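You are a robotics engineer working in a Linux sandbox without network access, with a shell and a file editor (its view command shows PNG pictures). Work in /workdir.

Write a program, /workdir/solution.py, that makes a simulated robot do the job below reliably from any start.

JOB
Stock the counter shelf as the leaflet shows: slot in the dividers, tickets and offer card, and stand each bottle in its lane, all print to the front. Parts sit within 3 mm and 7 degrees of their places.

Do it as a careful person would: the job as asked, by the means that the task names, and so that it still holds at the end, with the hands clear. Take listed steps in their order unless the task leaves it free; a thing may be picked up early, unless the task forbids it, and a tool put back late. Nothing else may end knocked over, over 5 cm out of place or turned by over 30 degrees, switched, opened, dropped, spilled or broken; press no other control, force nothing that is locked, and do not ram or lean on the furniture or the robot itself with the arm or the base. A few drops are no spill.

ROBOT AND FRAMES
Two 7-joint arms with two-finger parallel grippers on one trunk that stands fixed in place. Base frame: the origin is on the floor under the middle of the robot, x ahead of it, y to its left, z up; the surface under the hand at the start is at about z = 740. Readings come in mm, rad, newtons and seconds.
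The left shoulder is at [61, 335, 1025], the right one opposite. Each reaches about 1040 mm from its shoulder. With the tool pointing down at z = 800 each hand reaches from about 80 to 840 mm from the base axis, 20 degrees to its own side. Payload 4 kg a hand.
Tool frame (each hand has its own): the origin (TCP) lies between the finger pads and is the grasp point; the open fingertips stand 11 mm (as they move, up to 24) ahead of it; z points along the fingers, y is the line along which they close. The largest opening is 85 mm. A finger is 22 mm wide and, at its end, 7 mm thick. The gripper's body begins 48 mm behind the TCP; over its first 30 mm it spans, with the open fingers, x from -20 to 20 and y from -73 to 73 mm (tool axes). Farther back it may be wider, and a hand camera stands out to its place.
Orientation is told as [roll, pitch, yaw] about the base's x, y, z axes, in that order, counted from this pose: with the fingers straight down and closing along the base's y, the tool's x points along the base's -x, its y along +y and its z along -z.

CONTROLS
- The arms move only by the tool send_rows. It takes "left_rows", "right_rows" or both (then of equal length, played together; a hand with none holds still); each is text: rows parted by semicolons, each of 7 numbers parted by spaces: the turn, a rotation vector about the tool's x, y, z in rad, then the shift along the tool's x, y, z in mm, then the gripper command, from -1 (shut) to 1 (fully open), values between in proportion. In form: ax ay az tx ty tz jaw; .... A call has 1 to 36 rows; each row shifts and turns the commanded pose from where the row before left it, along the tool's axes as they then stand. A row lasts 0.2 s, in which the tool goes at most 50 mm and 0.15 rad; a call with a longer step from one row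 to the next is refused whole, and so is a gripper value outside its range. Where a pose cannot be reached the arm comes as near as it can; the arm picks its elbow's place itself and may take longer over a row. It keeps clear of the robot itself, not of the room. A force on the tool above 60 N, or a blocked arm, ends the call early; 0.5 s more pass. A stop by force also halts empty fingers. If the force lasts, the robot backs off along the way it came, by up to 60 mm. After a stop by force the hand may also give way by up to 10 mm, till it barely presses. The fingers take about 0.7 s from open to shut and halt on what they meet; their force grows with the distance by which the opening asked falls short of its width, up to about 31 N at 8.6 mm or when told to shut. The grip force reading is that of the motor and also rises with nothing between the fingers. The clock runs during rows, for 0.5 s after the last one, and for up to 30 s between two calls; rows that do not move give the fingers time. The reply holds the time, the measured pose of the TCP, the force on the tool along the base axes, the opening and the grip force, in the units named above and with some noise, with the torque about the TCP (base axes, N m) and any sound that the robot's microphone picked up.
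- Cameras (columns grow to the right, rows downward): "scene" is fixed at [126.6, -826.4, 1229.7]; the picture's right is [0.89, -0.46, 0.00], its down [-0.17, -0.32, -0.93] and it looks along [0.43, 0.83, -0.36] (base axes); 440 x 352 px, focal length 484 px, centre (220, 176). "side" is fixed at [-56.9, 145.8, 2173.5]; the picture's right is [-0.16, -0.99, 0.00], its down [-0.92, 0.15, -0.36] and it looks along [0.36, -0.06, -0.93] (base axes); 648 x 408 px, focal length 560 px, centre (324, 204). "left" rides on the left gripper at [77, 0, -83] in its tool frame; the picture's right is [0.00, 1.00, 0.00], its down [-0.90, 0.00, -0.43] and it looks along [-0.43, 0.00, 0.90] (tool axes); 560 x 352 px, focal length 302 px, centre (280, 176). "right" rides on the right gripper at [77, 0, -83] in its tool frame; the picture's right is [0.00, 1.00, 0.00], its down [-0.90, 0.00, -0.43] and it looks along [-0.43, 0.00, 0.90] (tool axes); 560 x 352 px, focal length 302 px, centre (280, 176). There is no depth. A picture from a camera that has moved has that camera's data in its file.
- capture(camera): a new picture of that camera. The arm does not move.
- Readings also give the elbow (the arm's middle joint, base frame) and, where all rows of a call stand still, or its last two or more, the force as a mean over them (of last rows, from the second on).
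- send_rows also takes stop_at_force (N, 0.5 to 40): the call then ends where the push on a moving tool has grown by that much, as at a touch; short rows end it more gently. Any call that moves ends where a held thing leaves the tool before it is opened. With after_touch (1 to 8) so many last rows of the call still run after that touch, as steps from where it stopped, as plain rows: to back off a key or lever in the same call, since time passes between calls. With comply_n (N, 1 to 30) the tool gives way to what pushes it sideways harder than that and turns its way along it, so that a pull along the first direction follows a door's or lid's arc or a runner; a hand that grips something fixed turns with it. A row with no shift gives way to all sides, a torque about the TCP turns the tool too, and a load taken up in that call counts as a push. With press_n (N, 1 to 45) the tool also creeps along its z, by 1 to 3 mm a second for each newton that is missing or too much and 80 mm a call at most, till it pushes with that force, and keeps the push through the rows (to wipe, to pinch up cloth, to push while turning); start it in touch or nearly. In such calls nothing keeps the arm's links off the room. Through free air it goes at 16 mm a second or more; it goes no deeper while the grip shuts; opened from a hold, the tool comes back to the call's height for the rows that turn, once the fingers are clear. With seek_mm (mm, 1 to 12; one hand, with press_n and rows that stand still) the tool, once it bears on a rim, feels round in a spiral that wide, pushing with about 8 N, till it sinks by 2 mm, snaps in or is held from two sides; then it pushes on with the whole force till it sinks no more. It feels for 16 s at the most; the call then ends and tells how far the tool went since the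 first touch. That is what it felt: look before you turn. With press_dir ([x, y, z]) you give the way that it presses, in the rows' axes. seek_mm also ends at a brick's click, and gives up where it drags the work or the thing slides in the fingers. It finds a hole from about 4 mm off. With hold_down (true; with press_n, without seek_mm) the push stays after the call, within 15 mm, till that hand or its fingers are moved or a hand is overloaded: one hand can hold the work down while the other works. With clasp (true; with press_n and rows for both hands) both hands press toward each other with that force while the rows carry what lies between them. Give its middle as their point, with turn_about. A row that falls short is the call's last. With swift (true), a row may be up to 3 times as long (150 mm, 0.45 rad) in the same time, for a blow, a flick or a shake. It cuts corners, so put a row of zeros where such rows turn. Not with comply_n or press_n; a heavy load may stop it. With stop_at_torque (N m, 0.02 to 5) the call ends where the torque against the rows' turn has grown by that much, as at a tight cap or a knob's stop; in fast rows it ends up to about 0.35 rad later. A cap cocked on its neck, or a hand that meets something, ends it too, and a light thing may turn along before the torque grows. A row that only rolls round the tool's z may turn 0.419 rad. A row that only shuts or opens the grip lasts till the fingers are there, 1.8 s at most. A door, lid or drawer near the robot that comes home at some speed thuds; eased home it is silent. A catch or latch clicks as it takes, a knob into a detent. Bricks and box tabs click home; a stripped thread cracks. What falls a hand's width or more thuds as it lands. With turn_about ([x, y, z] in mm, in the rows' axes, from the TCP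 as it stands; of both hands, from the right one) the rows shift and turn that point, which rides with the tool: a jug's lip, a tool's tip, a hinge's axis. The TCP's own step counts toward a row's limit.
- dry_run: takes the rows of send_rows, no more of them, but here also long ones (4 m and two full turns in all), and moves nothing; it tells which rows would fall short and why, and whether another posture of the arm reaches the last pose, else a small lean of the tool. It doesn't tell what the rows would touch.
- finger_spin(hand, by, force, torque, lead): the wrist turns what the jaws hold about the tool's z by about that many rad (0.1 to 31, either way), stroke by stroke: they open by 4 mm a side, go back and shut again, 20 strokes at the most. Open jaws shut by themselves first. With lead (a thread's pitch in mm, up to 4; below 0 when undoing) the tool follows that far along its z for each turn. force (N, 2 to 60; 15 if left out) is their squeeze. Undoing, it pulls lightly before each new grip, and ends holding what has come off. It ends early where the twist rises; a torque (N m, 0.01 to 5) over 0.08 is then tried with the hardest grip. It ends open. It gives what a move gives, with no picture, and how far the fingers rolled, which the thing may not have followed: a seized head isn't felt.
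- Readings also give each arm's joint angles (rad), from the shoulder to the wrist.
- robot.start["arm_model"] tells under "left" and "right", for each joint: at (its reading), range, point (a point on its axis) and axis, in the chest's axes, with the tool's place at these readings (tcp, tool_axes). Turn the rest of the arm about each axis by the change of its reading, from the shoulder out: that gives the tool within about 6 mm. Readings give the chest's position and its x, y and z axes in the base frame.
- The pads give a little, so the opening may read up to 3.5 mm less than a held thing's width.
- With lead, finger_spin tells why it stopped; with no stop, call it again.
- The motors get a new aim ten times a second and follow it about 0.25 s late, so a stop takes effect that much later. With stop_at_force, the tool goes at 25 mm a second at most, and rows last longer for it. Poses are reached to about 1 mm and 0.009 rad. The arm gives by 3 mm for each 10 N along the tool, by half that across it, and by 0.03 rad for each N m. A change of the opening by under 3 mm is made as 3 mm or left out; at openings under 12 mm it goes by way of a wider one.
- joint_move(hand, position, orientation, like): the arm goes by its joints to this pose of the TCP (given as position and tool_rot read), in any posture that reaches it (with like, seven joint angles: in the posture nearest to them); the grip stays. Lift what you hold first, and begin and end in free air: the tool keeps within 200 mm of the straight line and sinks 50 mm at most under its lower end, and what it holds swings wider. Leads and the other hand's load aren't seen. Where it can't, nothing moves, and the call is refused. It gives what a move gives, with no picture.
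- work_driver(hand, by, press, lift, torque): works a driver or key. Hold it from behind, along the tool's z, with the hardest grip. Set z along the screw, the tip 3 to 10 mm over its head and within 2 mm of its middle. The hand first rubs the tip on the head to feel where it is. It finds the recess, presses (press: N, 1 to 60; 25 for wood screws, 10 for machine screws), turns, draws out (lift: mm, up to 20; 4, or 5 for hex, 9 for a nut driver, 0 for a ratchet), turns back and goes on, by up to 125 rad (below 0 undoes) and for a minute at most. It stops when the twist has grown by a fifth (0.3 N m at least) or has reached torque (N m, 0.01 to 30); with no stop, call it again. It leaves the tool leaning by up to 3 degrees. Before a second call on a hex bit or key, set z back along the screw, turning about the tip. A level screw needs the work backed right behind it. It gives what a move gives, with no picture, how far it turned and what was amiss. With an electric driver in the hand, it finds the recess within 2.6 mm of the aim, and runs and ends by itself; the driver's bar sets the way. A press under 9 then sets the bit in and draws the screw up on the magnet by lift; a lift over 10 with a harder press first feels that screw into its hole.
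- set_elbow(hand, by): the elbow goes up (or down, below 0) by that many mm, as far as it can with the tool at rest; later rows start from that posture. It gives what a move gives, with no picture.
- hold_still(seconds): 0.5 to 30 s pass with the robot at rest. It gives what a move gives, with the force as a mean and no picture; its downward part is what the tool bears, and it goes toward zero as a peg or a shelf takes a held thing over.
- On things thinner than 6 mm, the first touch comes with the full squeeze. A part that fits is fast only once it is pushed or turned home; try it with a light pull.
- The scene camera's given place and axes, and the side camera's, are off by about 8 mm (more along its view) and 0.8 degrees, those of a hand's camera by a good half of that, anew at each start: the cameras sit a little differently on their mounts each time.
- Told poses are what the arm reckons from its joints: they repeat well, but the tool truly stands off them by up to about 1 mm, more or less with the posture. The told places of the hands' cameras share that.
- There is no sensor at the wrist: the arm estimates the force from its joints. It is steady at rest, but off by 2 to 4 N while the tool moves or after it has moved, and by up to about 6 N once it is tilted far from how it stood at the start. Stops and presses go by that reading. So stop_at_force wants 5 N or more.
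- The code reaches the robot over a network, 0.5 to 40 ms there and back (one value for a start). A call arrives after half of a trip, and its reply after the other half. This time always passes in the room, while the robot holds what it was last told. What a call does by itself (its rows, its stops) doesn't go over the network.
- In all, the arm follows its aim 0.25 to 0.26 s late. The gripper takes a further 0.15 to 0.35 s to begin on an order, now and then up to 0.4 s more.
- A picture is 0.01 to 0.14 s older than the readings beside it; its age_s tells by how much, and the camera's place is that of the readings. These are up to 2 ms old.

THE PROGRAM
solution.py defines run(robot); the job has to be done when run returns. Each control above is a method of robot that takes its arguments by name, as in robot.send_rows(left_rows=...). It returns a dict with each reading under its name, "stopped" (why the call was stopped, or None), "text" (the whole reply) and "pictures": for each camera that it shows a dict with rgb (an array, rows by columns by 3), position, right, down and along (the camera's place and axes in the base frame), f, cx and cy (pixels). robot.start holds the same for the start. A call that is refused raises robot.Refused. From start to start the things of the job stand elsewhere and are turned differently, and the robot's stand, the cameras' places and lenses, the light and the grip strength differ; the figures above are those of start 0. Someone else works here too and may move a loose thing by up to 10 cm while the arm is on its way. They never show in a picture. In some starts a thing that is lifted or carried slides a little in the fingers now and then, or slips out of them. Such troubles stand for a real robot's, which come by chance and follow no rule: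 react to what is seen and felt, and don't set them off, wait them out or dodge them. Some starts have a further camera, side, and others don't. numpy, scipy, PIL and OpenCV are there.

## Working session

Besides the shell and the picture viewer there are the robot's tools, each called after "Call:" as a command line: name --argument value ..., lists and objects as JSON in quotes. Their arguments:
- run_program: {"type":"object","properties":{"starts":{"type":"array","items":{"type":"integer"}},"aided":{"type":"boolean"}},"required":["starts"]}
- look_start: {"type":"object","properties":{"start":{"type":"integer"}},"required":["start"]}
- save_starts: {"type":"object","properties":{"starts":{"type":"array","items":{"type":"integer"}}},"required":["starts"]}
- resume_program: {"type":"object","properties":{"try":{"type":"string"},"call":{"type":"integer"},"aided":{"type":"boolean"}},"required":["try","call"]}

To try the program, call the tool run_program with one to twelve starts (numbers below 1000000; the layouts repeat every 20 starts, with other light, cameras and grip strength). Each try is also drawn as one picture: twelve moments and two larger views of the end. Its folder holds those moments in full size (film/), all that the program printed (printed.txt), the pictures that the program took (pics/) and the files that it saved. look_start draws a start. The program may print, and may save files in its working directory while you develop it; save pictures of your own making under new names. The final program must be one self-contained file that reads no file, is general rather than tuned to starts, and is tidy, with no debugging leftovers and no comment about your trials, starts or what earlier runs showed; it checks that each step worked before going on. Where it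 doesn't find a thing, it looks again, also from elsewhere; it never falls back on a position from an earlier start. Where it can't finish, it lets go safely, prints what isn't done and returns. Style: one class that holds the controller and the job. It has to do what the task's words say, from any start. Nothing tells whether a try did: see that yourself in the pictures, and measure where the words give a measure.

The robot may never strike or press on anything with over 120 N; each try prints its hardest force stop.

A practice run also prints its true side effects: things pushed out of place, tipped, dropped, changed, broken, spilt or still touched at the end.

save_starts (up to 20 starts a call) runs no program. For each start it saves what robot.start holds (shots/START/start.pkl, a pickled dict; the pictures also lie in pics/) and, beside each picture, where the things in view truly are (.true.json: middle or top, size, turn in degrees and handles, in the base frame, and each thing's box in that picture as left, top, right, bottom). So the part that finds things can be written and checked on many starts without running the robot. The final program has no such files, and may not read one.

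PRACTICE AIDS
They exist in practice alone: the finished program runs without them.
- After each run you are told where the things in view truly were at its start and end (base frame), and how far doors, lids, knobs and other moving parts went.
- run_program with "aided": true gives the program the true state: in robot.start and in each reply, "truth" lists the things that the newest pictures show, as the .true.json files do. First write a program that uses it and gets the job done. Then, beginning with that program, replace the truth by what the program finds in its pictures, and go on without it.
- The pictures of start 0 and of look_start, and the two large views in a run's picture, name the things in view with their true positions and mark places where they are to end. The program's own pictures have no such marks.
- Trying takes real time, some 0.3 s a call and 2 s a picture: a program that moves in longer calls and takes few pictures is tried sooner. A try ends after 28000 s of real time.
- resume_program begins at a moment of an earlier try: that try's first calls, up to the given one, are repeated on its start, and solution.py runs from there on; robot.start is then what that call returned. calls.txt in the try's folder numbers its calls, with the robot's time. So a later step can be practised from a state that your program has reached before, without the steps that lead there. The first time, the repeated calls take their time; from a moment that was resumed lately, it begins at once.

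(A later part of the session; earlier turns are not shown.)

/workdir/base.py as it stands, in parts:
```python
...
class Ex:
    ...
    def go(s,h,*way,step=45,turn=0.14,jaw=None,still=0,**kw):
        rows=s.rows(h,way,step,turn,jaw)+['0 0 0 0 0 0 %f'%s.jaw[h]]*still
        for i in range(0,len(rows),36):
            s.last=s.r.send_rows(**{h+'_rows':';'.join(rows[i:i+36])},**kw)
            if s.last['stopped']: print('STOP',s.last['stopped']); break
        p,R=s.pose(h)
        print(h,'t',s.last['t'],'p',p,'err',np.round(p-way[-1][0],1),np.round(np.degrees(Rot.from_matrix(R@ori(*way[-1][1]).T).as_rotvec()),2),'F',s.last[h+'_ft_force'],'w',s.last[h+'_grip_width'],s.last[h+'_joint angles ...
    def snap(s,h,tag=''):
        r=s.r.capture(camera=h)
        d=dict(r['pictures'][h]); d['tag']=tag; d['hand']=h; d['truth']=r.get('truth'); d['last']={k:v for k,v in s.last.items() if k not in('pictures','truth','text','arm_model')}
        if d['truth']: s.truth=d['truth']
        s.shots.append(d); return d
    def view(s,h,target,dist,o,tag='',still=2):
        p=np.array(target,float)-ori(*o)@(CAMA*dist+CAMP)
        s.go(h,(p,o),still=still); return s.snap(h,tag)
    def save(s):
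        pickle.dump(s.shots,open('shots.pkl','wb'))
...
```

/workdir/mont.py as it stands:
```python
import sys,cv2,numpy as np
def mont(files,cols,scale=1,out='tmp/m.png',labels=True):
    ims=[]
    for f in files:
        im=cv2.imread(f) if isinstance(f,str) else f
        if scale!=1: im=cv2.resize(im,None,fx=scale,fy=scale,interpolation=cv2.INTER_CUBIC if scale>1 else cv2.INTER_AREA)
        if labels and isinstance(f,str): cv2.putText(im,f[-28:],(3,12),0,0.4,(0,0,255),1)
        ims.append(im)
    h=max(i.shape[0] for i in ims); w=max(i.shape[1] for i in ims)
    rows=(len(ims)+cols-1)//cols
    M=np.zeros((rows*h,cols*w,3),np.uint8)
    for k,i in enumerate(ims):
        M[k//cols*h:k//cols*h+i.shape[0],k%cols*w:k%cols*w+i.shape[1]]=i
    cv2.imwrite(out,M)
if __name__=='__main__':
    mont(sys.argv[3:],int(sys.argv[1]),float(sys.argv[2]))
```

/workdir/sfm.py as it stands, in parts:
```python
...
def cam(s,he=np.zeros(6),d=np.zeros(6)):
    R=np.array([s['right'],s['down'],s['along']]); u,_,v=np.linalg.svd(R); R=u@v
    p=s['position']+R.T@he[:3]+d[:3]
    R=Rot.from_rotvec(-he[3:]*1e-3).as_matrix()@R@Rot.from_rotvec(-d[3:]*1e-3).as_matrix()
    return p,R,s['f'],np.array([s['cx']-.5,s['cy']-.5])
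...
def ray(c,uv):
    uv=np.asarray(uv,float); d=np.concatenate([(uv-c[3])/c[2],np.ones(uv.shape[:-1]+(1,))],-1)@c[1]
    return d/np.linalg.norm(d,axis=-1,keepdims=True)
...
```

View /workdir/tmp/m1.png

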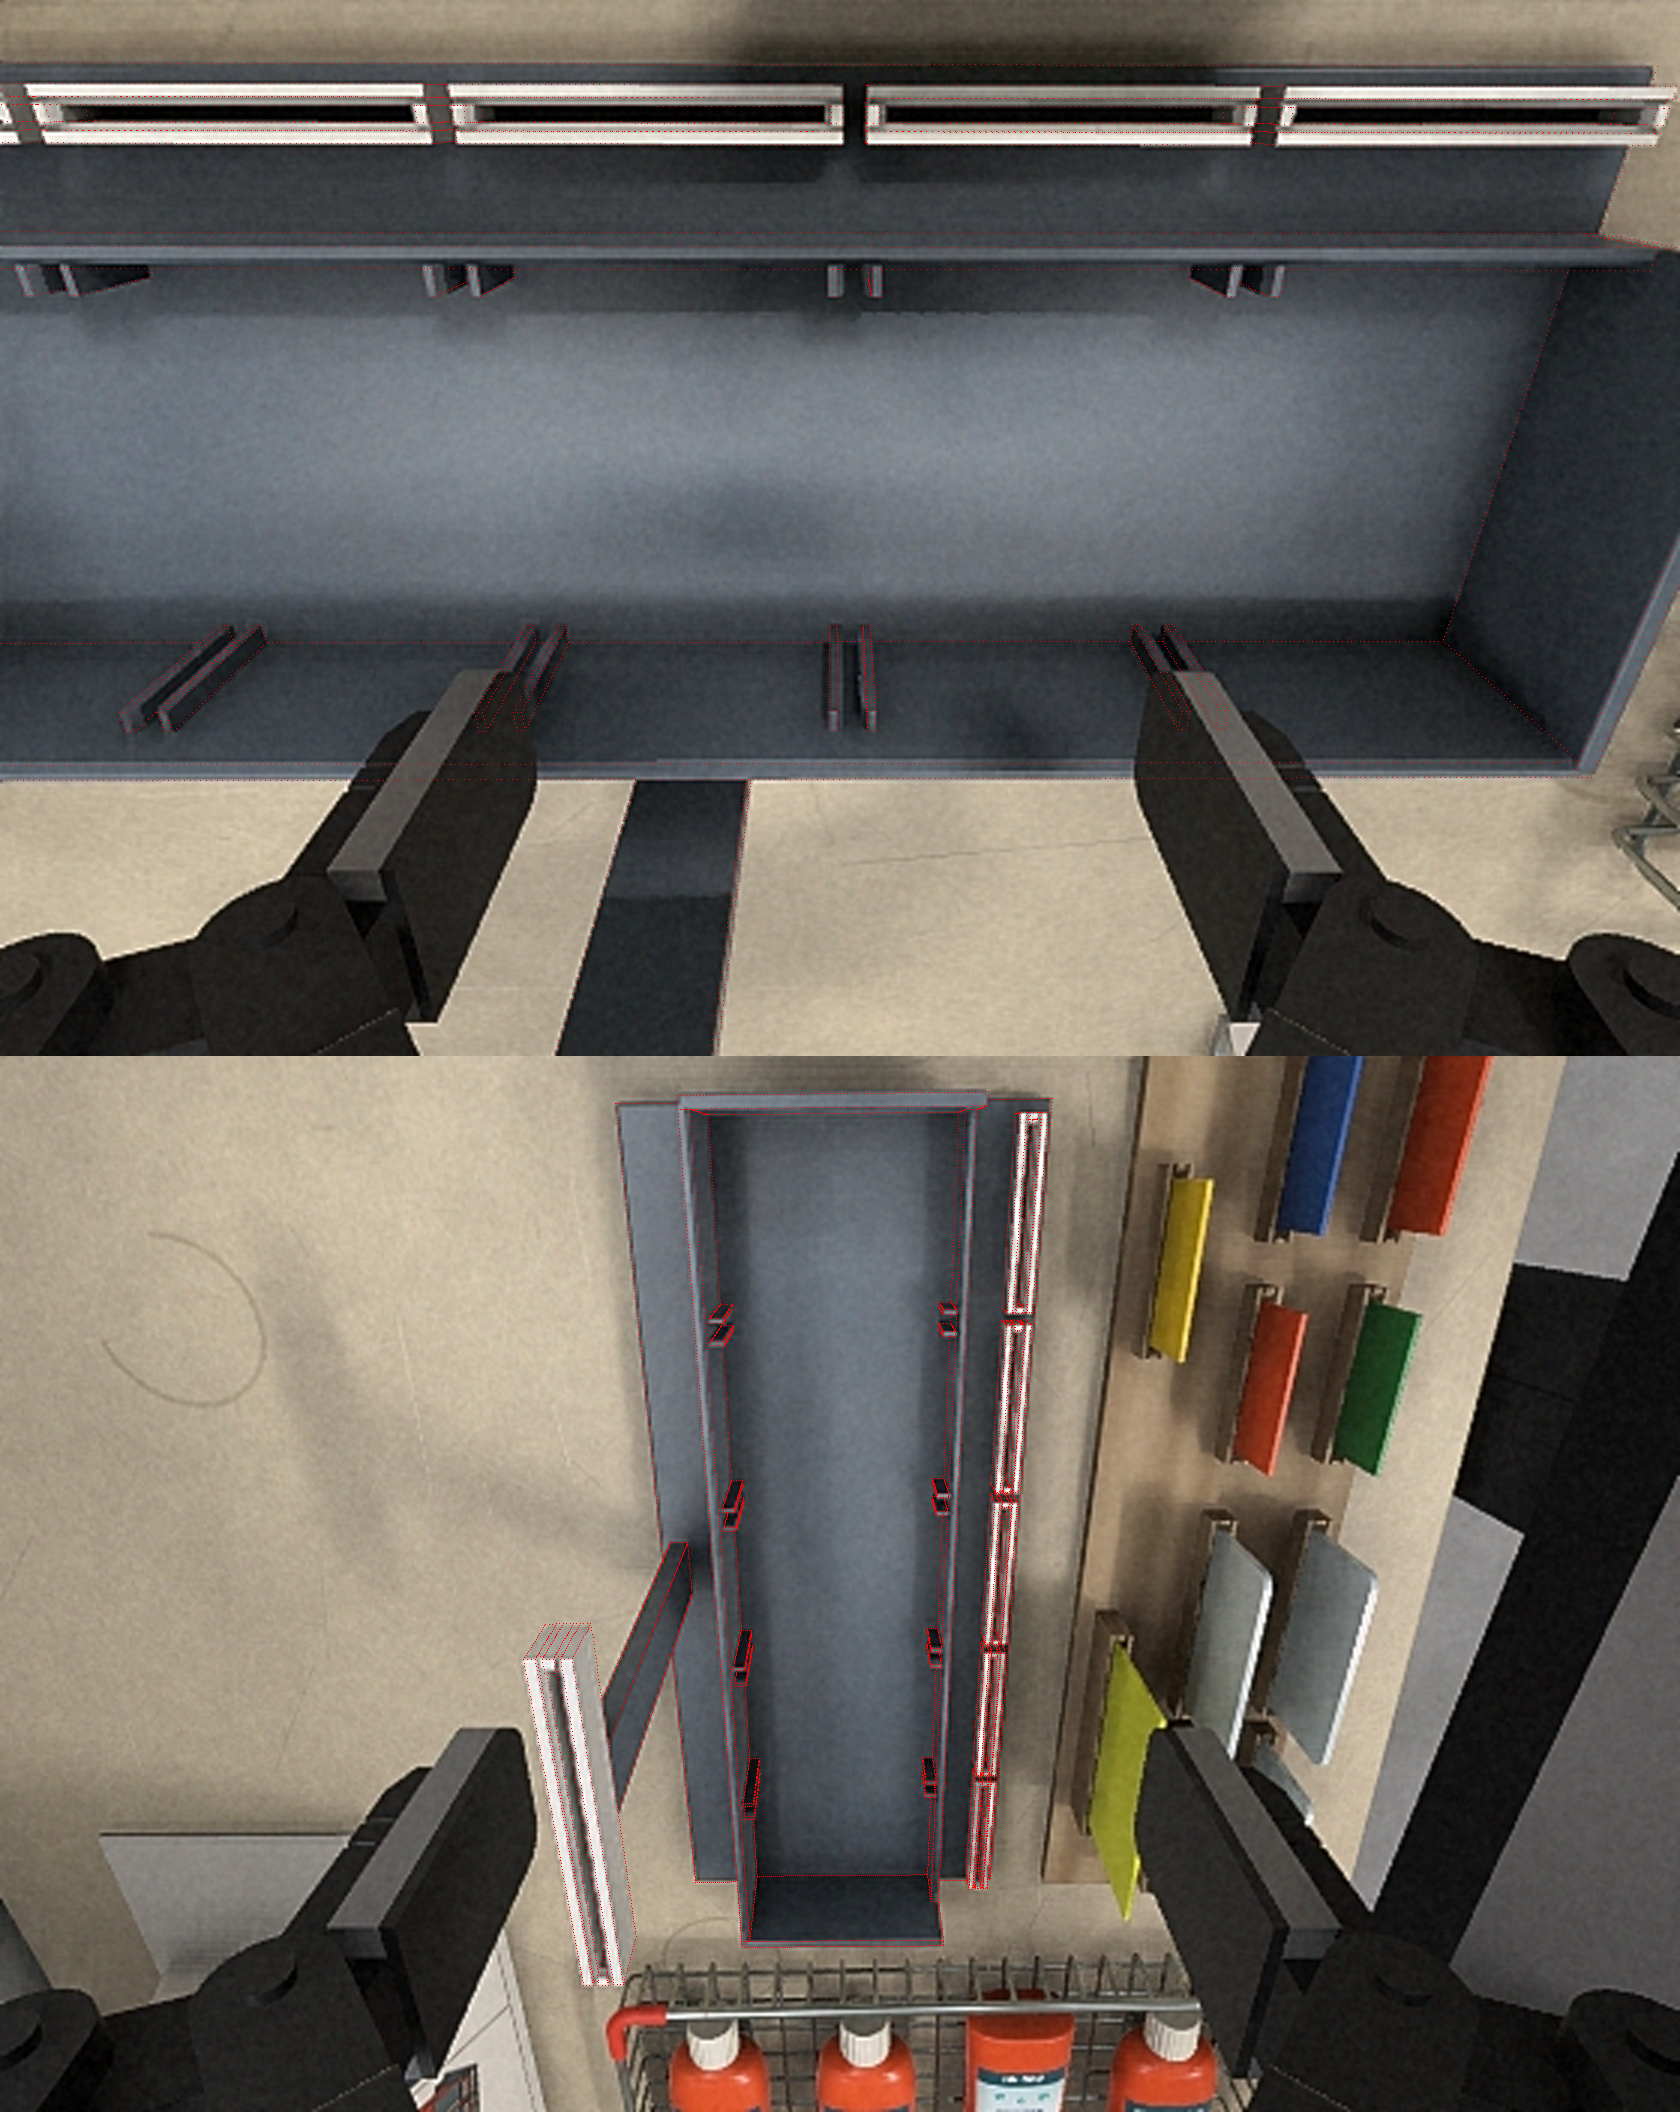

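```bash
cd /workdir
python3 -c "
import cv2
im=cv2.imread('runs/004_start11/film.png'); print(im.shape)
h=im.shape[0]; cv2.imwrite('tmp/m1.png',im[int(h*.58):])
import pickle
for s in pickle.load(open('runs/003_start1/shots.pkl','rb'))[:9]: print(s['position'],[t['centre'] for t in s['reply']['truth'] if 'counter' in t['name']])
"
```

```text
(1000, 1280, 3)
[ 372.7  300.8 1114.3] [[620.0, 19.0, 827.0]]
[ 531.7  330.4 1053.1] [[620.0, 19.0, 827.0]]
[ 590.6  251.8 1015.1] [[620.0, 19.0, 827.0]]
[ 589.9  397.9 1013.7] [[620.0, 19.0, 827.0]]
[580.8 402.1 924.6] [[620.0, 19.0, 827.0]]
[581.1 249.9 924.1] [[620.0, 19.0, 827.0]]
[ 515.9   28.4 1072.2] [[687.0, 9.0, 827.0]]
[483.1  25.2 981.9] [[694.0, 8.0, 827.0]]
[514.8 105.8 932.6] [[694.0, 8.0, 827.0]]
```

View /workdir/tmp/m1.png

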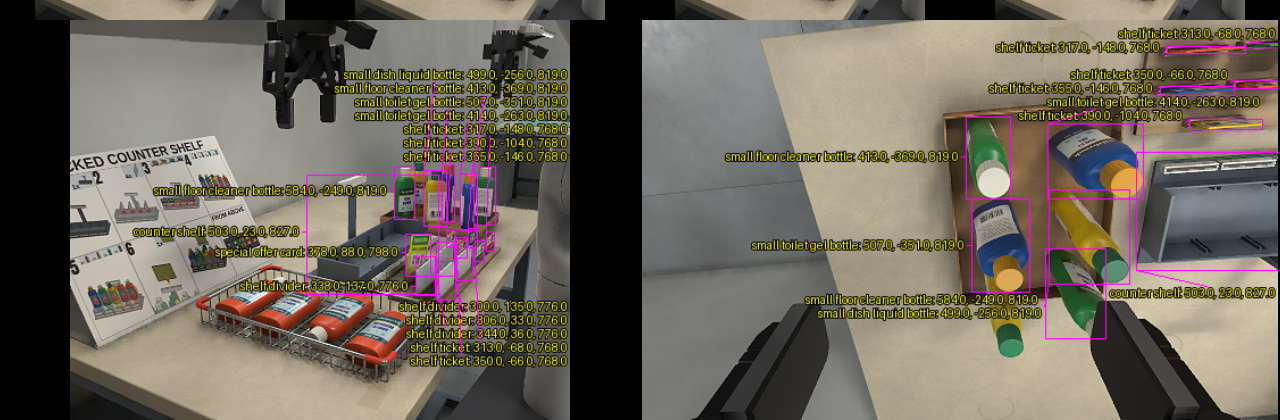

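```bash
cd /workdir; cat > t2.py <<'E'
from sfm import *
C,R,t,D,x=pickle.load(open('runs/004_start11/fit.pkl','rb'))
def T(name,*obs):
    A=np.zeros((3,3));b=np.zeros(3);L=[]
    for i,u,v in obs:
        u-=((i-2)%3)*560; v-=((i-2)//3)*352
        d=ray(C[i],[559-u,351-v]); P=np.eye(3)-np.outer(d,d); A+=P; b+=P@C[i][0]; L.append((P,C[i][0]))
    X=np.linalg.solve(A,b); print(name,X,[round(float(np.linalg.norm(P@(X-p))),1) for P,p in L])
T('panel tr',(19,1252,1926),(18,682,1828),(5,549,492))
T('panel br',(19,1250,1959),(18,684,1863),(5,520,540))
T('panel bl',(19,1172,1959),(18,602,1866))
T('leaflet br',(19,1266,2000),(18,718,1902),(5,466,548))
E
python3 t2.py
```

```text
panel tr [667.9  167.7  861.34] [14.8, 7.4, 17.8]
panel br [699.72 204.37 779.11] [4.0, 1.4, 3.1]
panel bl [684.4  282.47 785.95] [3.5, 3.5]
leaflet br [669.75 176.13 746.35] [1.9, 3.1, 2.9]
```

```bash
cd /workdir; cat > e3.py <<'E'
def run(robot):
    e=Ex(robot); L='left'; Rr='right'
    e.go(Rr,([400,-450,1080],(0,0,0)))
    e.go(L,([560,250,1000],(0,20,0)))
    for o,d in (((0,28,0),190),((3,30,0),158),((-5,28,0),158),((8,26,0),158)):
        e.view(L,(695,240,800),d,o,'leaflet')
    e.view(L,(695,335,800),170,(3,28,0),'leaflet')
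    e.go(L,([500,300,1000],(0,0,0)))
    B=np.array([460,340,760.])
    for o,d in (((0,0,0),380),((0,-15,0),330),((45,0,0),300),((90,0,0),300),((90,0,25),260),((180,0,0),300),((180,0,0),230)):
        e.view(L,B,d,o,'basket')
    e.go(L,([400,300,1000],(180,0,0)))
    e.view(L,B,300,(250,0,0),'basket')
    e.go(L,([400,100,1000],(90,0,0)))
    K=np.array([345,0,760.])
    for o,d in (((0,0,0),330),((40,0,0),300),((90,0,0),300),((135,0,0),300),((180,0,0),300)):
        e.view(L,K,d,o,'rack')
    for p,o in (((325,85,870),(90,0,0)),((330,-100,850),(90,0,0)),((380,80,870),(0,0,0)),((350,-100,850),(10,0,0)),((300,-100,870),(5,30,0)),((300,80,880),(5,30,0))):
        e.go(L,(p,o),still=2); e.snap(L,'rackclose')
    e.go(L,([400,100,1000],(0,0,0)))
    e.go(L,([700,-20,990],(0,20,0)))
    for j in (1,0.5,0,-0.4,-0.7,-1):
        e.go(L,([700,-20,990],(0,20,0)),jaw=j,still=6); e.snap(L,'fingers')
    e.go(L,([400,300,1080],(0,0,0)),jaw=1)
    T=np.array([500,-310,830.])
    for o,d in (((0,0,0),330),((0,-20,0),300),((-60,0,0),300),((-120,0,0),300),((-180,0,0),300),((-240,0,0),300)):
        e.view(Rr,T,d,o,'tray')
    e.go(Rr,([414,-263,1000],(-120,0,0)))
    for p,o in (((414,-263,950),(-155,0,0)),((414,-263,930),(-65,0,0)),((413,-369,930),(-79,0,0)),((413,-369,930),(-34,0,0)),((499,-256,930),(-45,0,0)),((350,-330,940),(0,35,0))):
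        e.go(Rr,(p,o),still=2); e.snap(Rr,'trayclose')
    e.save()
E
cat base.py e3.py > solution.py
```

```text
(no output)
```

Call:
run_program --starts '[11]'

```text
start 11: the program ran to its end; ended at 115 s after 93 calls; force stops 0; side effects: none; picture: runs/005_start11/film.png
truly, at the start (base frame, mm): counter shelf middle [503.0, 23.0, 827.0], turned -87.0 degrees; shelf divider middle [306.0, 137.0, 776.0], turned -87.0 degrees; shelf divider middle [344.0, 138.0, 776.0], turned -87.0 degrees; shelf divider middle [311.0, 35.0, 776.0], turned -87.0 degrees; shelf divider middle [349.0, 37.0, 776.0], turned -87.0 degrees; shelf ticket middle [358.0, -145.0, 768.0], turned -87.0 degrees; shelf ticket middle [316.0, -67.0, 768.0], turned -87.0 degrees; shelf ticket middle [394.0, -104.0, 768.0], turned -87.0 degrees; shelf ticket middle [320.0, -147.0, 768.0], turned -87.0 degrees; shelf ticket middle [354.0, -65.0, 768.0], turned -87.0 degrees; special offer card middle [385.0, 89.0, 787.0], turned -87.0 degrees; small toilet gel bottle middle [414.0, -263.0, 819.0], turned -65.0 degrees; small toilet gel bottle middle [507.0, -351.0, 819.0], turned 115.0 degrees; small floor cleaner bottle middle [413.0, -369.0, 819.0], turned 11.0 degrees; small floor cleaner bottle middle [584.0, -249.0, 819.0], turned -120.0 degrees; small dish liquid bottle middle [499.0, -256.0, 819.0], turned 45.0 degrees
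truly, at the end (base frame, mm): counter shelf middle [503.0, 23.0, 827.0], turned -87.0 degrees; shelf divider middle [306.0, 137.0, 776.0], turned -87.0 degrees; shelf divider middle [344.0, 138.0, 776.0], turned -87.0 degrees; shelf divider middle [311.0, 35.0, 776.0], turned -87.0 degrees; shelf divider middle [349.0, 37.0, 776.0], turned -87.0 degrees; shelf ticket middle [358.0, -145.0, 768.0], turned -87.0 degrees; shelf ticket middle [316.0, -67.0, 768.0], turned -87.0 degrees; shelf ticket middle [394.0, -104.0, 768.0], turned -87.0 degrees; shelf ticket middle [320.0, -147.0, 768.0], turned -87.0 degrees; shelf ticket middle [354.0, -65.0, 768.0], turned -87.0 degrees; special offer card middle [385.0, 89.0, 787.0], turned -87.0 degrees; small toilet gel bottle middle [414.0, -263.0, 819.0], turned -65.0 degrees; small toilet gel bottle middle [507.0, -351.0, 819.0], turned 115.0 degrees; small floor cleaner bottle middle [413.0, -369.0, 819.0], turned 11.0 degrees; small floor cleaner bottle middle [584.0, -249.0, 819.0], turned -120.0 degrees; small dish liquid bottle middle [499.0, -256.0, 819.0], turned 45.0 degrees
19, 1.354, 2.307]
left t 77.6 p [700.3 -20.8 990.8] err [ 0.3 -0.8  0.8] [-0.11  0.18 -0.21] F [-0.5, -0.2, 0.4] w 12.4 [0.375, 0.965, -0.703, 0.698, 0.812, 1.365, 2.318]
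left t 79.5 p [700.2 -19.7 989.6] err [ 0.2  0.3 -0.4] [-0.05  0.18  0.27] F [-2.3, -1.7, 1.3] w 0.0 [0.375, 0.963, -0.702, 0.703, 0.812, 1.363, 2.307]
left t 82.0 p [ 398.9  299.2 1078.8] err [-1.1 -0.8 -1.2] [-0.34 -0.57 -0.  ] F [-1.8, -0.4, 1.1] w 84.8 [-0.857, 0.176, -1.098, 1.662, 0.157, 1.391, 2.882]
right t 84.5 p [ 434.8 -310.6 1044.3] err [-0.6 -0.6 -0.8] [-0.06 -0.11 -0.  ] F [0.9, -1.3, 0.5] w 85.2 [-0.88, 0.539, -1.456, 1.646, 0.541, 1.449, 2.51]
right t 86.0 p [ 515.8 -310.  1024.3] err [ 0.1  0.  -0. ] [-0.16  0.11 -0.23] F [1.1, -0.6, 1.7] w 85.2 [-0.412, 0.881, -1.154, 1.056, 0.607, 1.918, 2.594]
right t 88.7 p [ 473.7 -265.8 1018.3] err [-0.4 -0.6  0.3] [0.25 0.14 0.01] F [0.2, -1.6, 1.8] w 85.2 [-0.532, 0.476, -1.031, 1.578, 0.412, 1.326, 1.545]
right t 91.5 p [ 526.  -264.4 1018.1] err [0.1 0.8 0.1] [-0.16 -0.04  0.02] F [0.4, -0.6, 2.0] w 85.2 [-0.291, 0.499, -0.695, 1.412, 0.323, 1.344, 0.63]
right t 94.2 p [ 551.7 -309.9 1018.3] err [0.  0.1 0.3] [-0.17 -0.29 -0.09] F [0.5, 0.1, 1.0] w 85.2 [-0.223, 0.496, -0.436, 1.342, 0.213, 1.344, -0.215]
right t 96.9 p [ 525.5 -355.1 1018. ] err [-0.4 -0.3  0. ] [0.1  0.06 0.09] F [0.7, -0.7, 0.8] w 85.2 [-0.178, 0.41, -0.18, 1.438, 0.072, 1.302, -1.052]
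right t 100.8 p [ 413.6 -263.3  999.6] err [-0.4 -0.3 -0.4] [-0.01  0.21  0.19] F [1.2, -1.6, 0.2] w 85.2 [-0.393, 0.246, -0.707, 1.799, 0.171, 1.162, 0.682]
right t 102.7 p [ 414.6 -263.1  950.2] err [ 0.6 -0.1  0.2] [0.1  0.05 0.01] F [1.1, -1.9, 1.2] w 85.2 [-0.26, 0.288, -0.555, 1.904, 0.178, 0.998, 0.063]
right t 106.2 p [ 414.4 -262.8  929.1] err [ 0.4  0.2 -0.9] [ 0.1  -0.21 -0.32] F [0.1, -0.7, 2.0] w 85.2 [-0.506, 0.415, -0.923, 1.939, 0.4, 0.976, 1.396]
right t 107.7 p [ 413.4 -369.   930.7] err [0.4 0.  0.7] [-0.25  0.07  0.22] F [1.4, -0.8, 0.8] w 85.2 [-0.764, 0.38, -0.855, 1.95, 0.351, 0.969, 1.508]
right t 110.0 p [ 413.1 -368.9  929.8] err [ 0.1  0.1 -0.2] [ 0.29  0.01 -0.21] F [1.4, -1.8, 1.6] w 85.2 [-0.908, 0.476, -1.091, 1.948, 0.492, 1.018, 2.138]
right t 111.7 p [ 499.2 -255.8  929.9] err [ 0.2  0.2 -0.1] [-0.28  0.04  0.19] F [1.1, -1.0, 1.1] w 85.2 [-0.405, 0.611, -0.906, 1.667, 0.529, 1.127, 1.71]
right t 115.1 p [ 368.1 -320.9  939.2] err [18.1  9.1 -0.8] [ 3.14  4.29 -4.72] F [-0.6, 0.2, 0.5] w 85.2 [-1.588, 0.387, -1.951, 2.532, 1.239, 0.536, 1.707]
```

```bash
cd /workdir
python3 -c "
import cv2,pickle
from mont import mont
S=pickle.load(open('runs/005_start11/shots.pkl','rb'))
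print([(i,s['tag']) for i,s in enumerate(S)])
im=cv2.rotate(S[1]['rgb'][:,:,::-1],cv2.ROTATE_180)[60:290,40:420]
cv2.imwrite('tmp/m2.png',cv2.resize(im,None,fx=4,fy=4,interpolation=cv2.INTER_CUBIC))
ims=[]
for i in (5,8,9,11,15,18,19,26,27,29,30,33,36,37,39):
    s=S[i]
    im=cv2.rotate(s['rgb'][:,:,::-1],cv2.ROTATE_180).copy(); cv2.putText(im,str(i),(3,20),0,0.7,(0,0,255),2); ims.append(im)
mont(ims,3,1,'tmp/m1.png')
"
```

```text
[(0, 'leaflet'), (1, 'leaflet'), (2, 'leaflet'), (3, 'leaflet'), (4, 'leaflet'), (5, 'basket'), (6, 'basket'), (7, 'basket'), (8, 'basket'), (9, 'basket'), (10, 'basket'), (11, 'basket'), (12, 'basket'), (13, 'rack'), (14, 'rack'), (15, 'rack'), (16, 'rack'), (17, 'rack'), (18, 'rackclose'), (19, 'rackclose'), (20, 'rackclose'), (21, 'rackclose'), (22, 'rackclose'), (23, 'rackclose'), (24, 'fingers'), (25, 'fingers'), (26, 'fingers'), (27, 'fingers'), (28, 'fingers'), (29, 'fingers'), (30, 'tray'), (31, 'tray'), (32, 'tray'), (33, 'tray'), (34, 'tray'), (35, 'tray'), (36, 'trayclose'), (37, 'trayclose'), (38, 'trayclose'), (39, 'trayclose'), (40, 'trayclose'), (41, 'trayclose')]
```

View /workdir/tmp/m2.png

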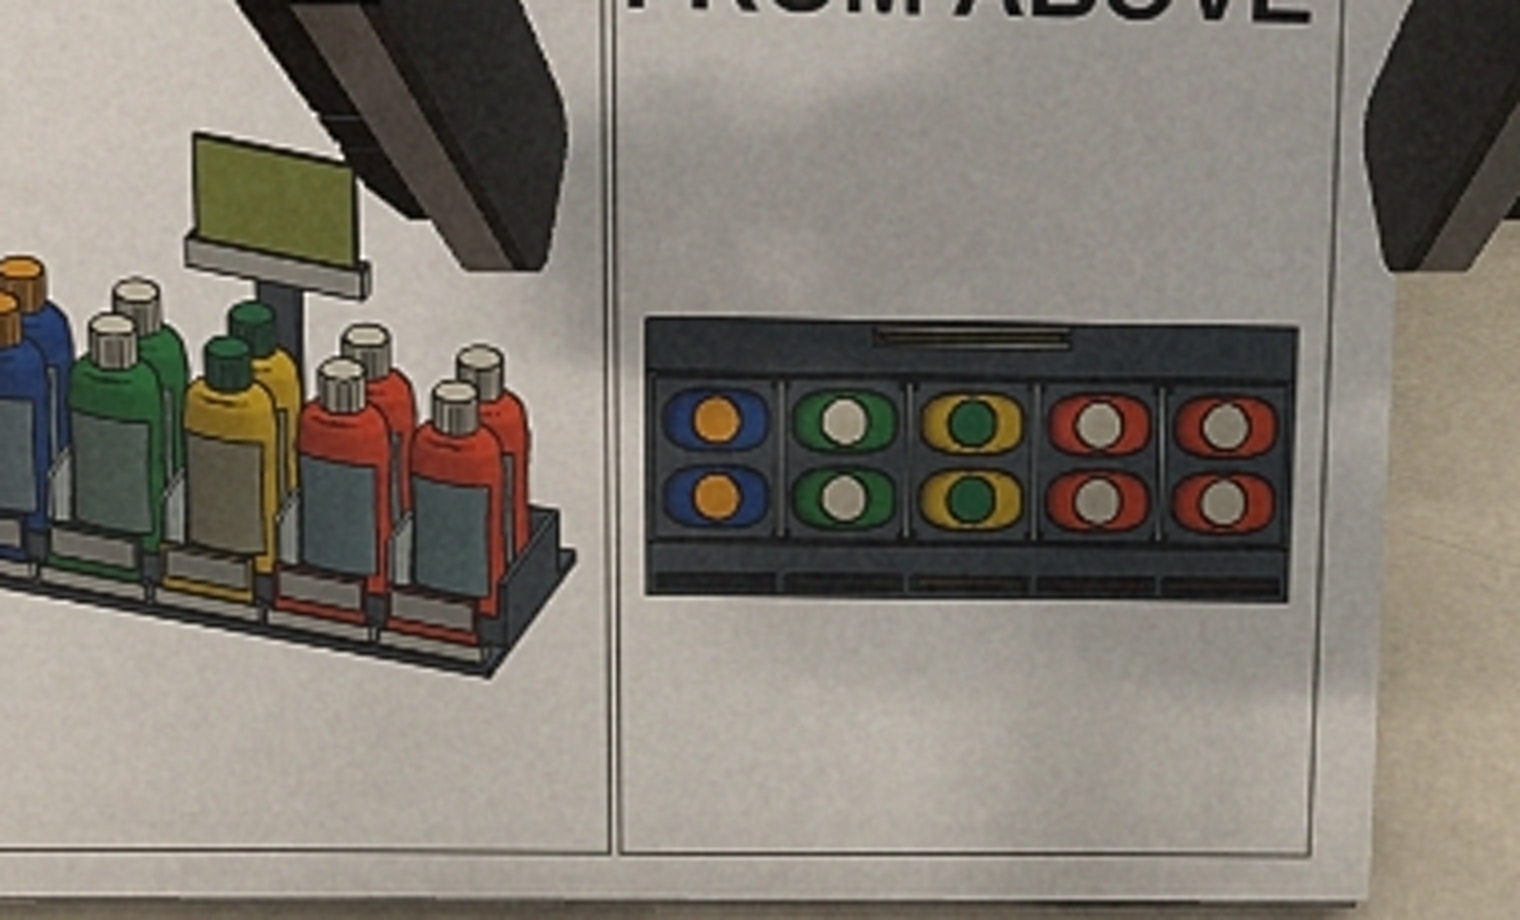

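View /workdir/tmp/m1.png

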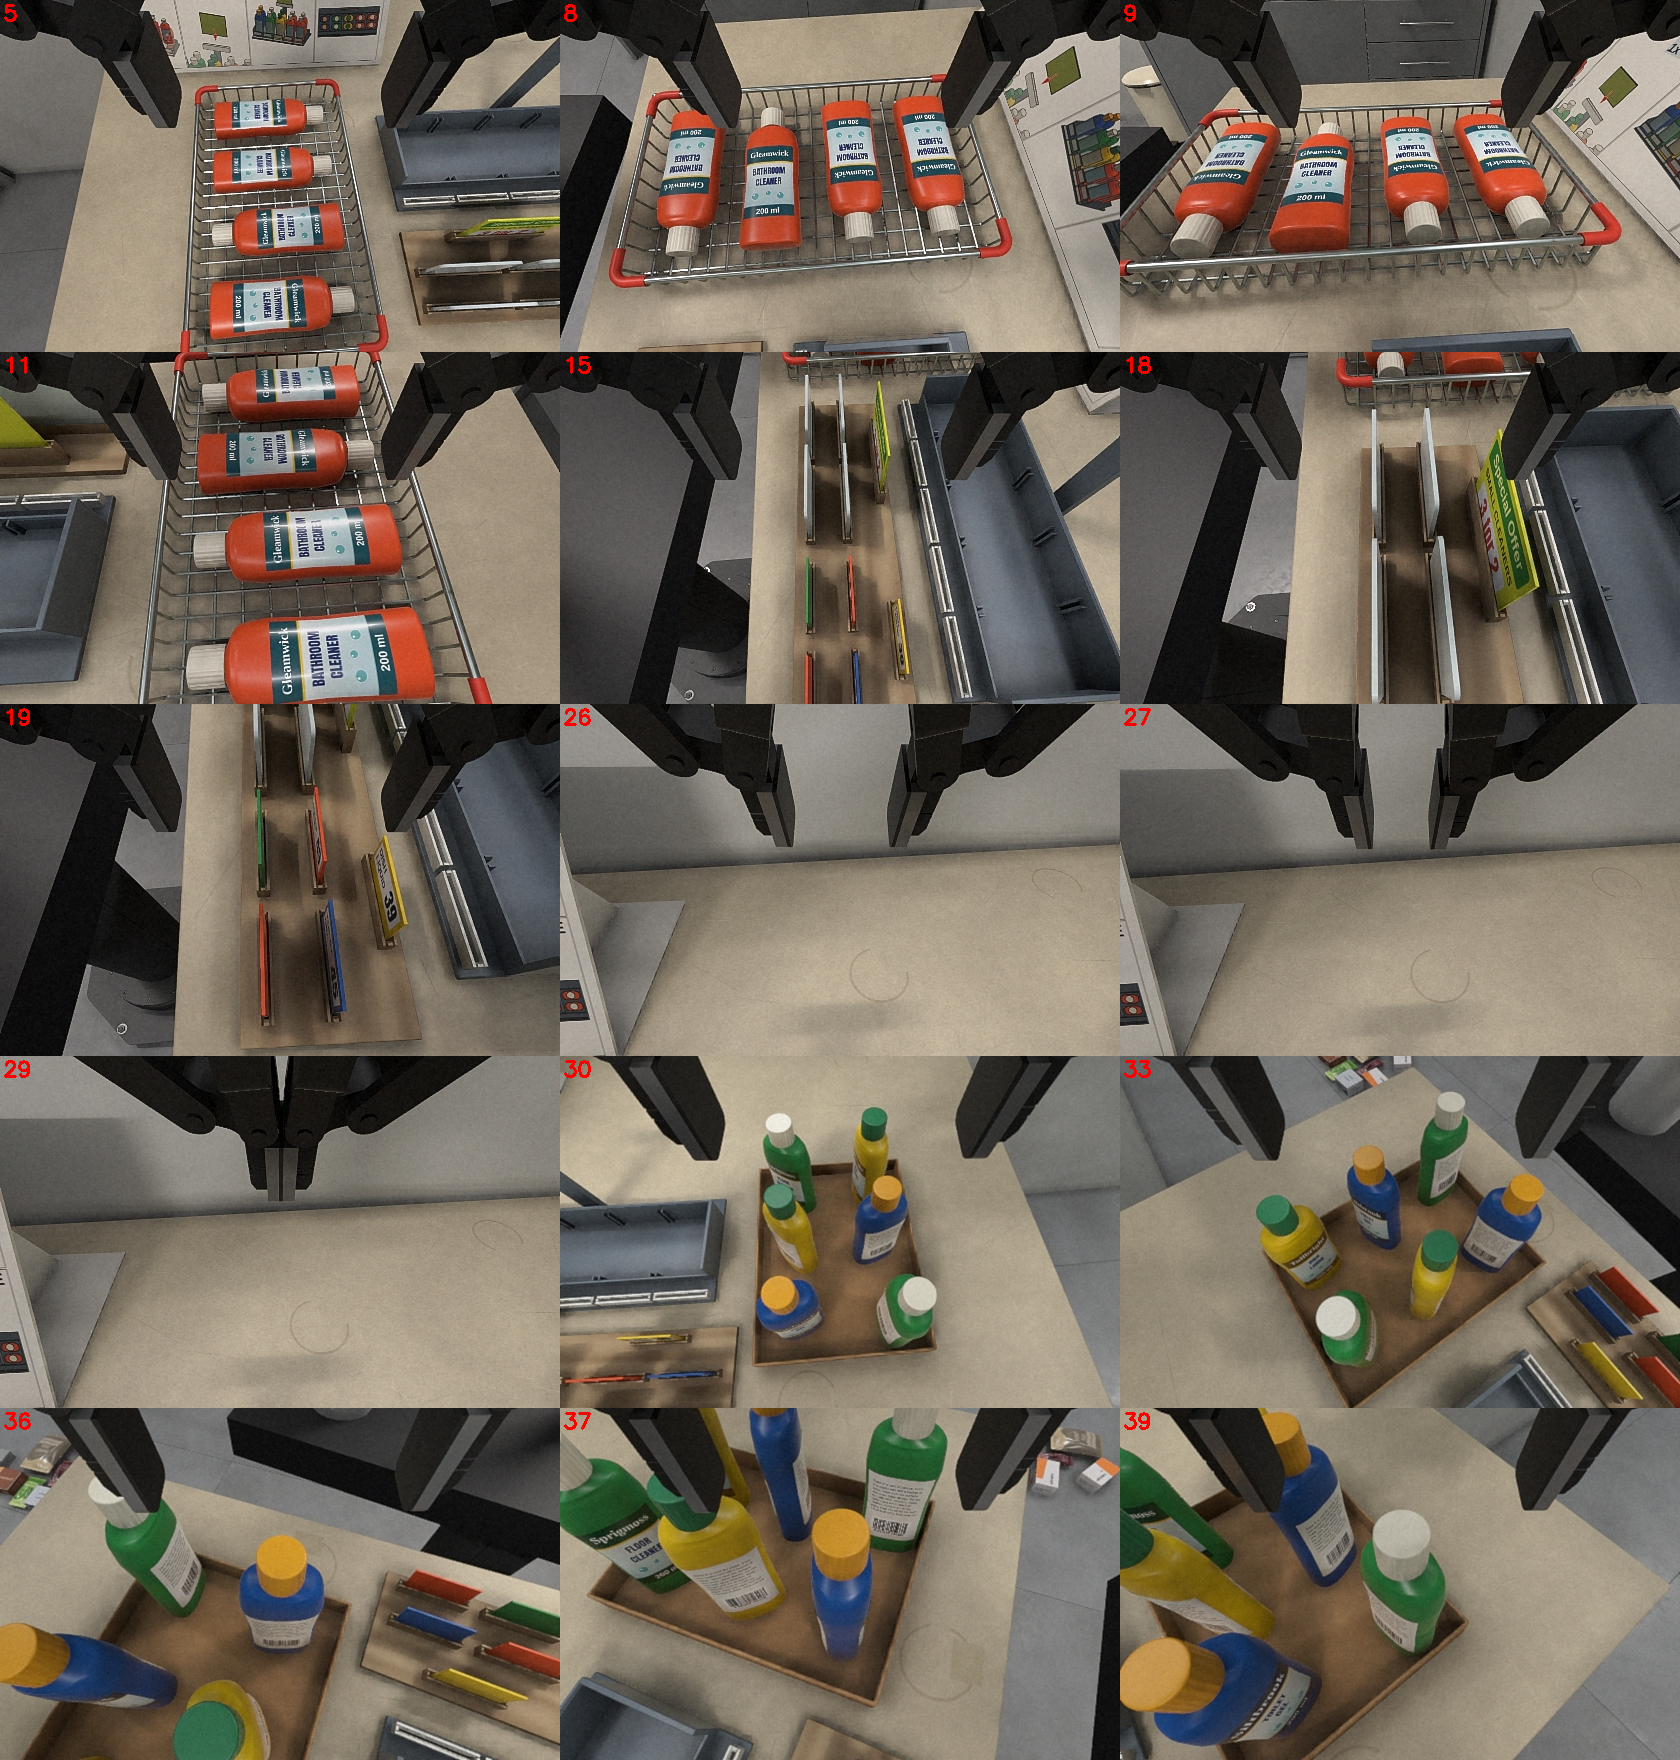

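```bash
cd /workdir; cat > t3.py <<'E'
from vis import *
import pickle
np.set_printoptions(precision=2,suppress=True,linewidth=160)
S5=pickle.load(open('runs/005_start11/shots.pkl','rb'))
acc=[]
for i in range(4):
    im=cv2.rotate(S5[i]['rgb'],cv2.ROTATE_180); g=cv2.resize(im,None,fx=4,fy=4,interpolation=cv2.INTER_CUBIC)
    m=(g.max(2)<105).astype(np.uint8); n,l,st,ce=cv2.connectedComponentsWithStats(m)
    k=min((k for k in range(1,n) if st[k,4]>20000),key=lambda k:np.hypot(*(ce[k]-[1100,700])))
    cn=max(cv2.findContours((l==k).astype(np.uint8),0,1)[0],key=len)[:,0].astype(np.float32)
    q=cv2.approxPolyDP(cn,25,True)[:,0]; L=[]
    for a,b in zip(q,np.roll(q,-1,0)):
        d=(b-a)/np.linalg.norm(b-a); t=(cn-a)@d; o=abs((cn-a)@[-d[1],d[0]]); p=cn[(o<8)&(t>12)&(t<np.linalg.norm(b-a)-12)]
        v=cv2.fitLine(p,cv2.DIST_L2,0,.01,.01).ravel(); L.append(np.cross([v[2],v[3],1],[v[2]+v[0],v[3]+v[1],1]))
    Q=np.array([np.cross(L[j-1],L[j]) for j in range(4)]); Q=Q[:,:2]/Q[:,2:]
    Q=Q[np.argsort(np.arctan2(*(Q-Q.mean(0)).T[::-1]))]
    e=1.0
    H=cv2.getPerspectiveTransform(Q.astype(np.float32),np.float32([[-173-e,-74-e],[173+e,-74-e],[173+e,74+e],[-173-e,74+e]])*4+np.float32([720,320]))
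    w=cv2.warpPerspective(g,H,(1441,641)); acc.append(w)
w=np.mean(acc,0).astype(np.uint8); cv2.imwrite('tmp/m1.png',w[:,:,::-1])
for Y,ch in ((136.4,0),(68.2,2),(-68.2,2),(-136.4,2)):
    for X in (21,-21):
        u,v=int(720-Y*4),int(320-X*4); p=w[v-64:v+65,u-64:u+65,ch].astype(float); m=p>(p.max()+p.min())/2
        n,l,st,ce=cv2.connectedComponentsWithStats(m.astype(np.uint8)); k=l[64,64]
        print(Y,X,'->',(720-(u-64+ce[k,0]))/4,(320-(v-64+ce[k,1]))/4)
pr=w[:,[200,460,980,1240]].mean((1,2)); print([(320-j)/4 for j in range(3,638) if pr[j]==pr[j-3:j+4].min()])
x=pickle.load(open('runs/004_start11/fit.pkl','rb'))[4]
C=[cam(s,x[6:12] if s['hand']=='right' else x[:6]) for s in S5]
order=(5,8,9,11,15,18,19,26,27,29,30,33,36,37,39)
def uvof(i,u,v):
    k=order.index(i); return [559-(u-k%3*560),351-(v-k//3*352)]
def T(name,*obs):
    A=np.zeros((3,3));b=np.zeros(3);L=[]
    for i,u,v in obs:
        d=ray(C[i],uvof(i,u,v)); P=np.eye(3)-np.outer(d,d); A+=P; b+=P@C[i][0]; L.append((P,C[i][0]))
    X=np.linalg.solve(A,b); print(name,X,[round(float(np.linalg.norm(P@(X-p))),1) for P,p in L])
def Z(name,i,u,v,z):
    d=ray(C[i],uvof(i,u,v)); print(name,C[i][0]+d*(z-C[i][0][2])/d[2])
T('basket near right',(5,383,349),(8,616,281),(11,181,356))
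T('basket far right',(5,335,84),(8,1006,250),(9,1616,235))
T('basket near left',(5,183,358),(8,652,97),(9,1214,117),(11,369,354))
Z('basket far left',5,198,91,790)
T('cap0 end',(5,352,299),(8,681,250),(9,1191,250))
T('cap2 end',(5,330,164),(8,858,238),(9,1424,230),(11,196,551))
T('base1 end',(5,341,229),(8,770,240),(9,1309,240),(11,202,462))
T('tray near left',(30,754,1362),(33,1544,1261),(36,351,1603))
T('tray near right',(30,935,1349),(33,1462,1179),(39,1465,1620))
T('tray far left',(30,761,1168),(33,1345,1404))
T('tray far right',(30,899,1160),(33,1261,1259))
Z('rack fl',18,1357,449,748);Z('rack bl',18,1480,447,748);Z('rack fr',19,239,1041,748);Z('rack br',19,421,1039,748)
E
python3 t3.py
```

```text
136.4 21 -> 136.1164605640175 20.311453777710753
136.4 -21 -> 136.2348141432457 -20.888977032336058
68.2 21 -> 67.90772581384687 20.428626012532476
68.2 -21 -> 67.96306340718105 -20.851680672268913
-68.2 21 -> -68.4633020464687 20.464802277273428
-68.2 -21 -> -68.36811173866585 -20.773546023507862
-136.4 21 -> -136.46729506945502 20.538925354907647
-136.4 -21 -> -136.40259591961023 -20.687918696711336
[73.25, 68.75, 63.75, 56.75, 56.5, 56.0, 54.75, 54.5, 52.0, 51.25, 44.5, 37.25, 33.25, 22.25, 22.0, 19.0, 17.0, 8.25, 4.0, -4.0, -8.0, -17.75, -19.0, -20.0, -22.0, -22.25, -23.25, -33.0, -37.0, -37.25, -44.5, -44.75, -52.25, -54.0, -54.25, -54.5, -55.5, -63.25, -63.5, -69.25]
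basket near right [268.82 237.93 771.82] [1.4, 1.7, 1.8]
basket far right [601.17 262.31 776.57] [1.3, 0.9, 0.5]
basket near left [255.6  432.61 770.99] [4.1, 5.2, 1.4, 3.8]
basket far left [574.73 453.13 790.  ]
cap0 end [314.01 263.96 760.39] [1.7, 2.5, 1.2]
cap2 end [476.99 276.24 763.9 ] [0.8, 1.1, 1.0, 1.7]
base1 end [393.63 271.02 761.4 ] [4.2, 4.3, 1.4, 1.0]
tray near left [ 368.79 -216.62  770.19] [1.4, 0.5, 1.7]
tray near right [ 379.56 -396.46  759.17] [17.3, 34.8, 17.7]
tray far left [ 621.76 -200.84  771.45] [2.3, 2.3]
tray far right [ 651.5  -398.15  743.91] [3.2, 3.2]
rack fl [285.14 185.2  748.  ]
rack bl [395.66 188.51 748.  ]
rack fr [ 306.07 -188.45  748.  ]
rack br [ 409.29 -187.4   748.  ]
```

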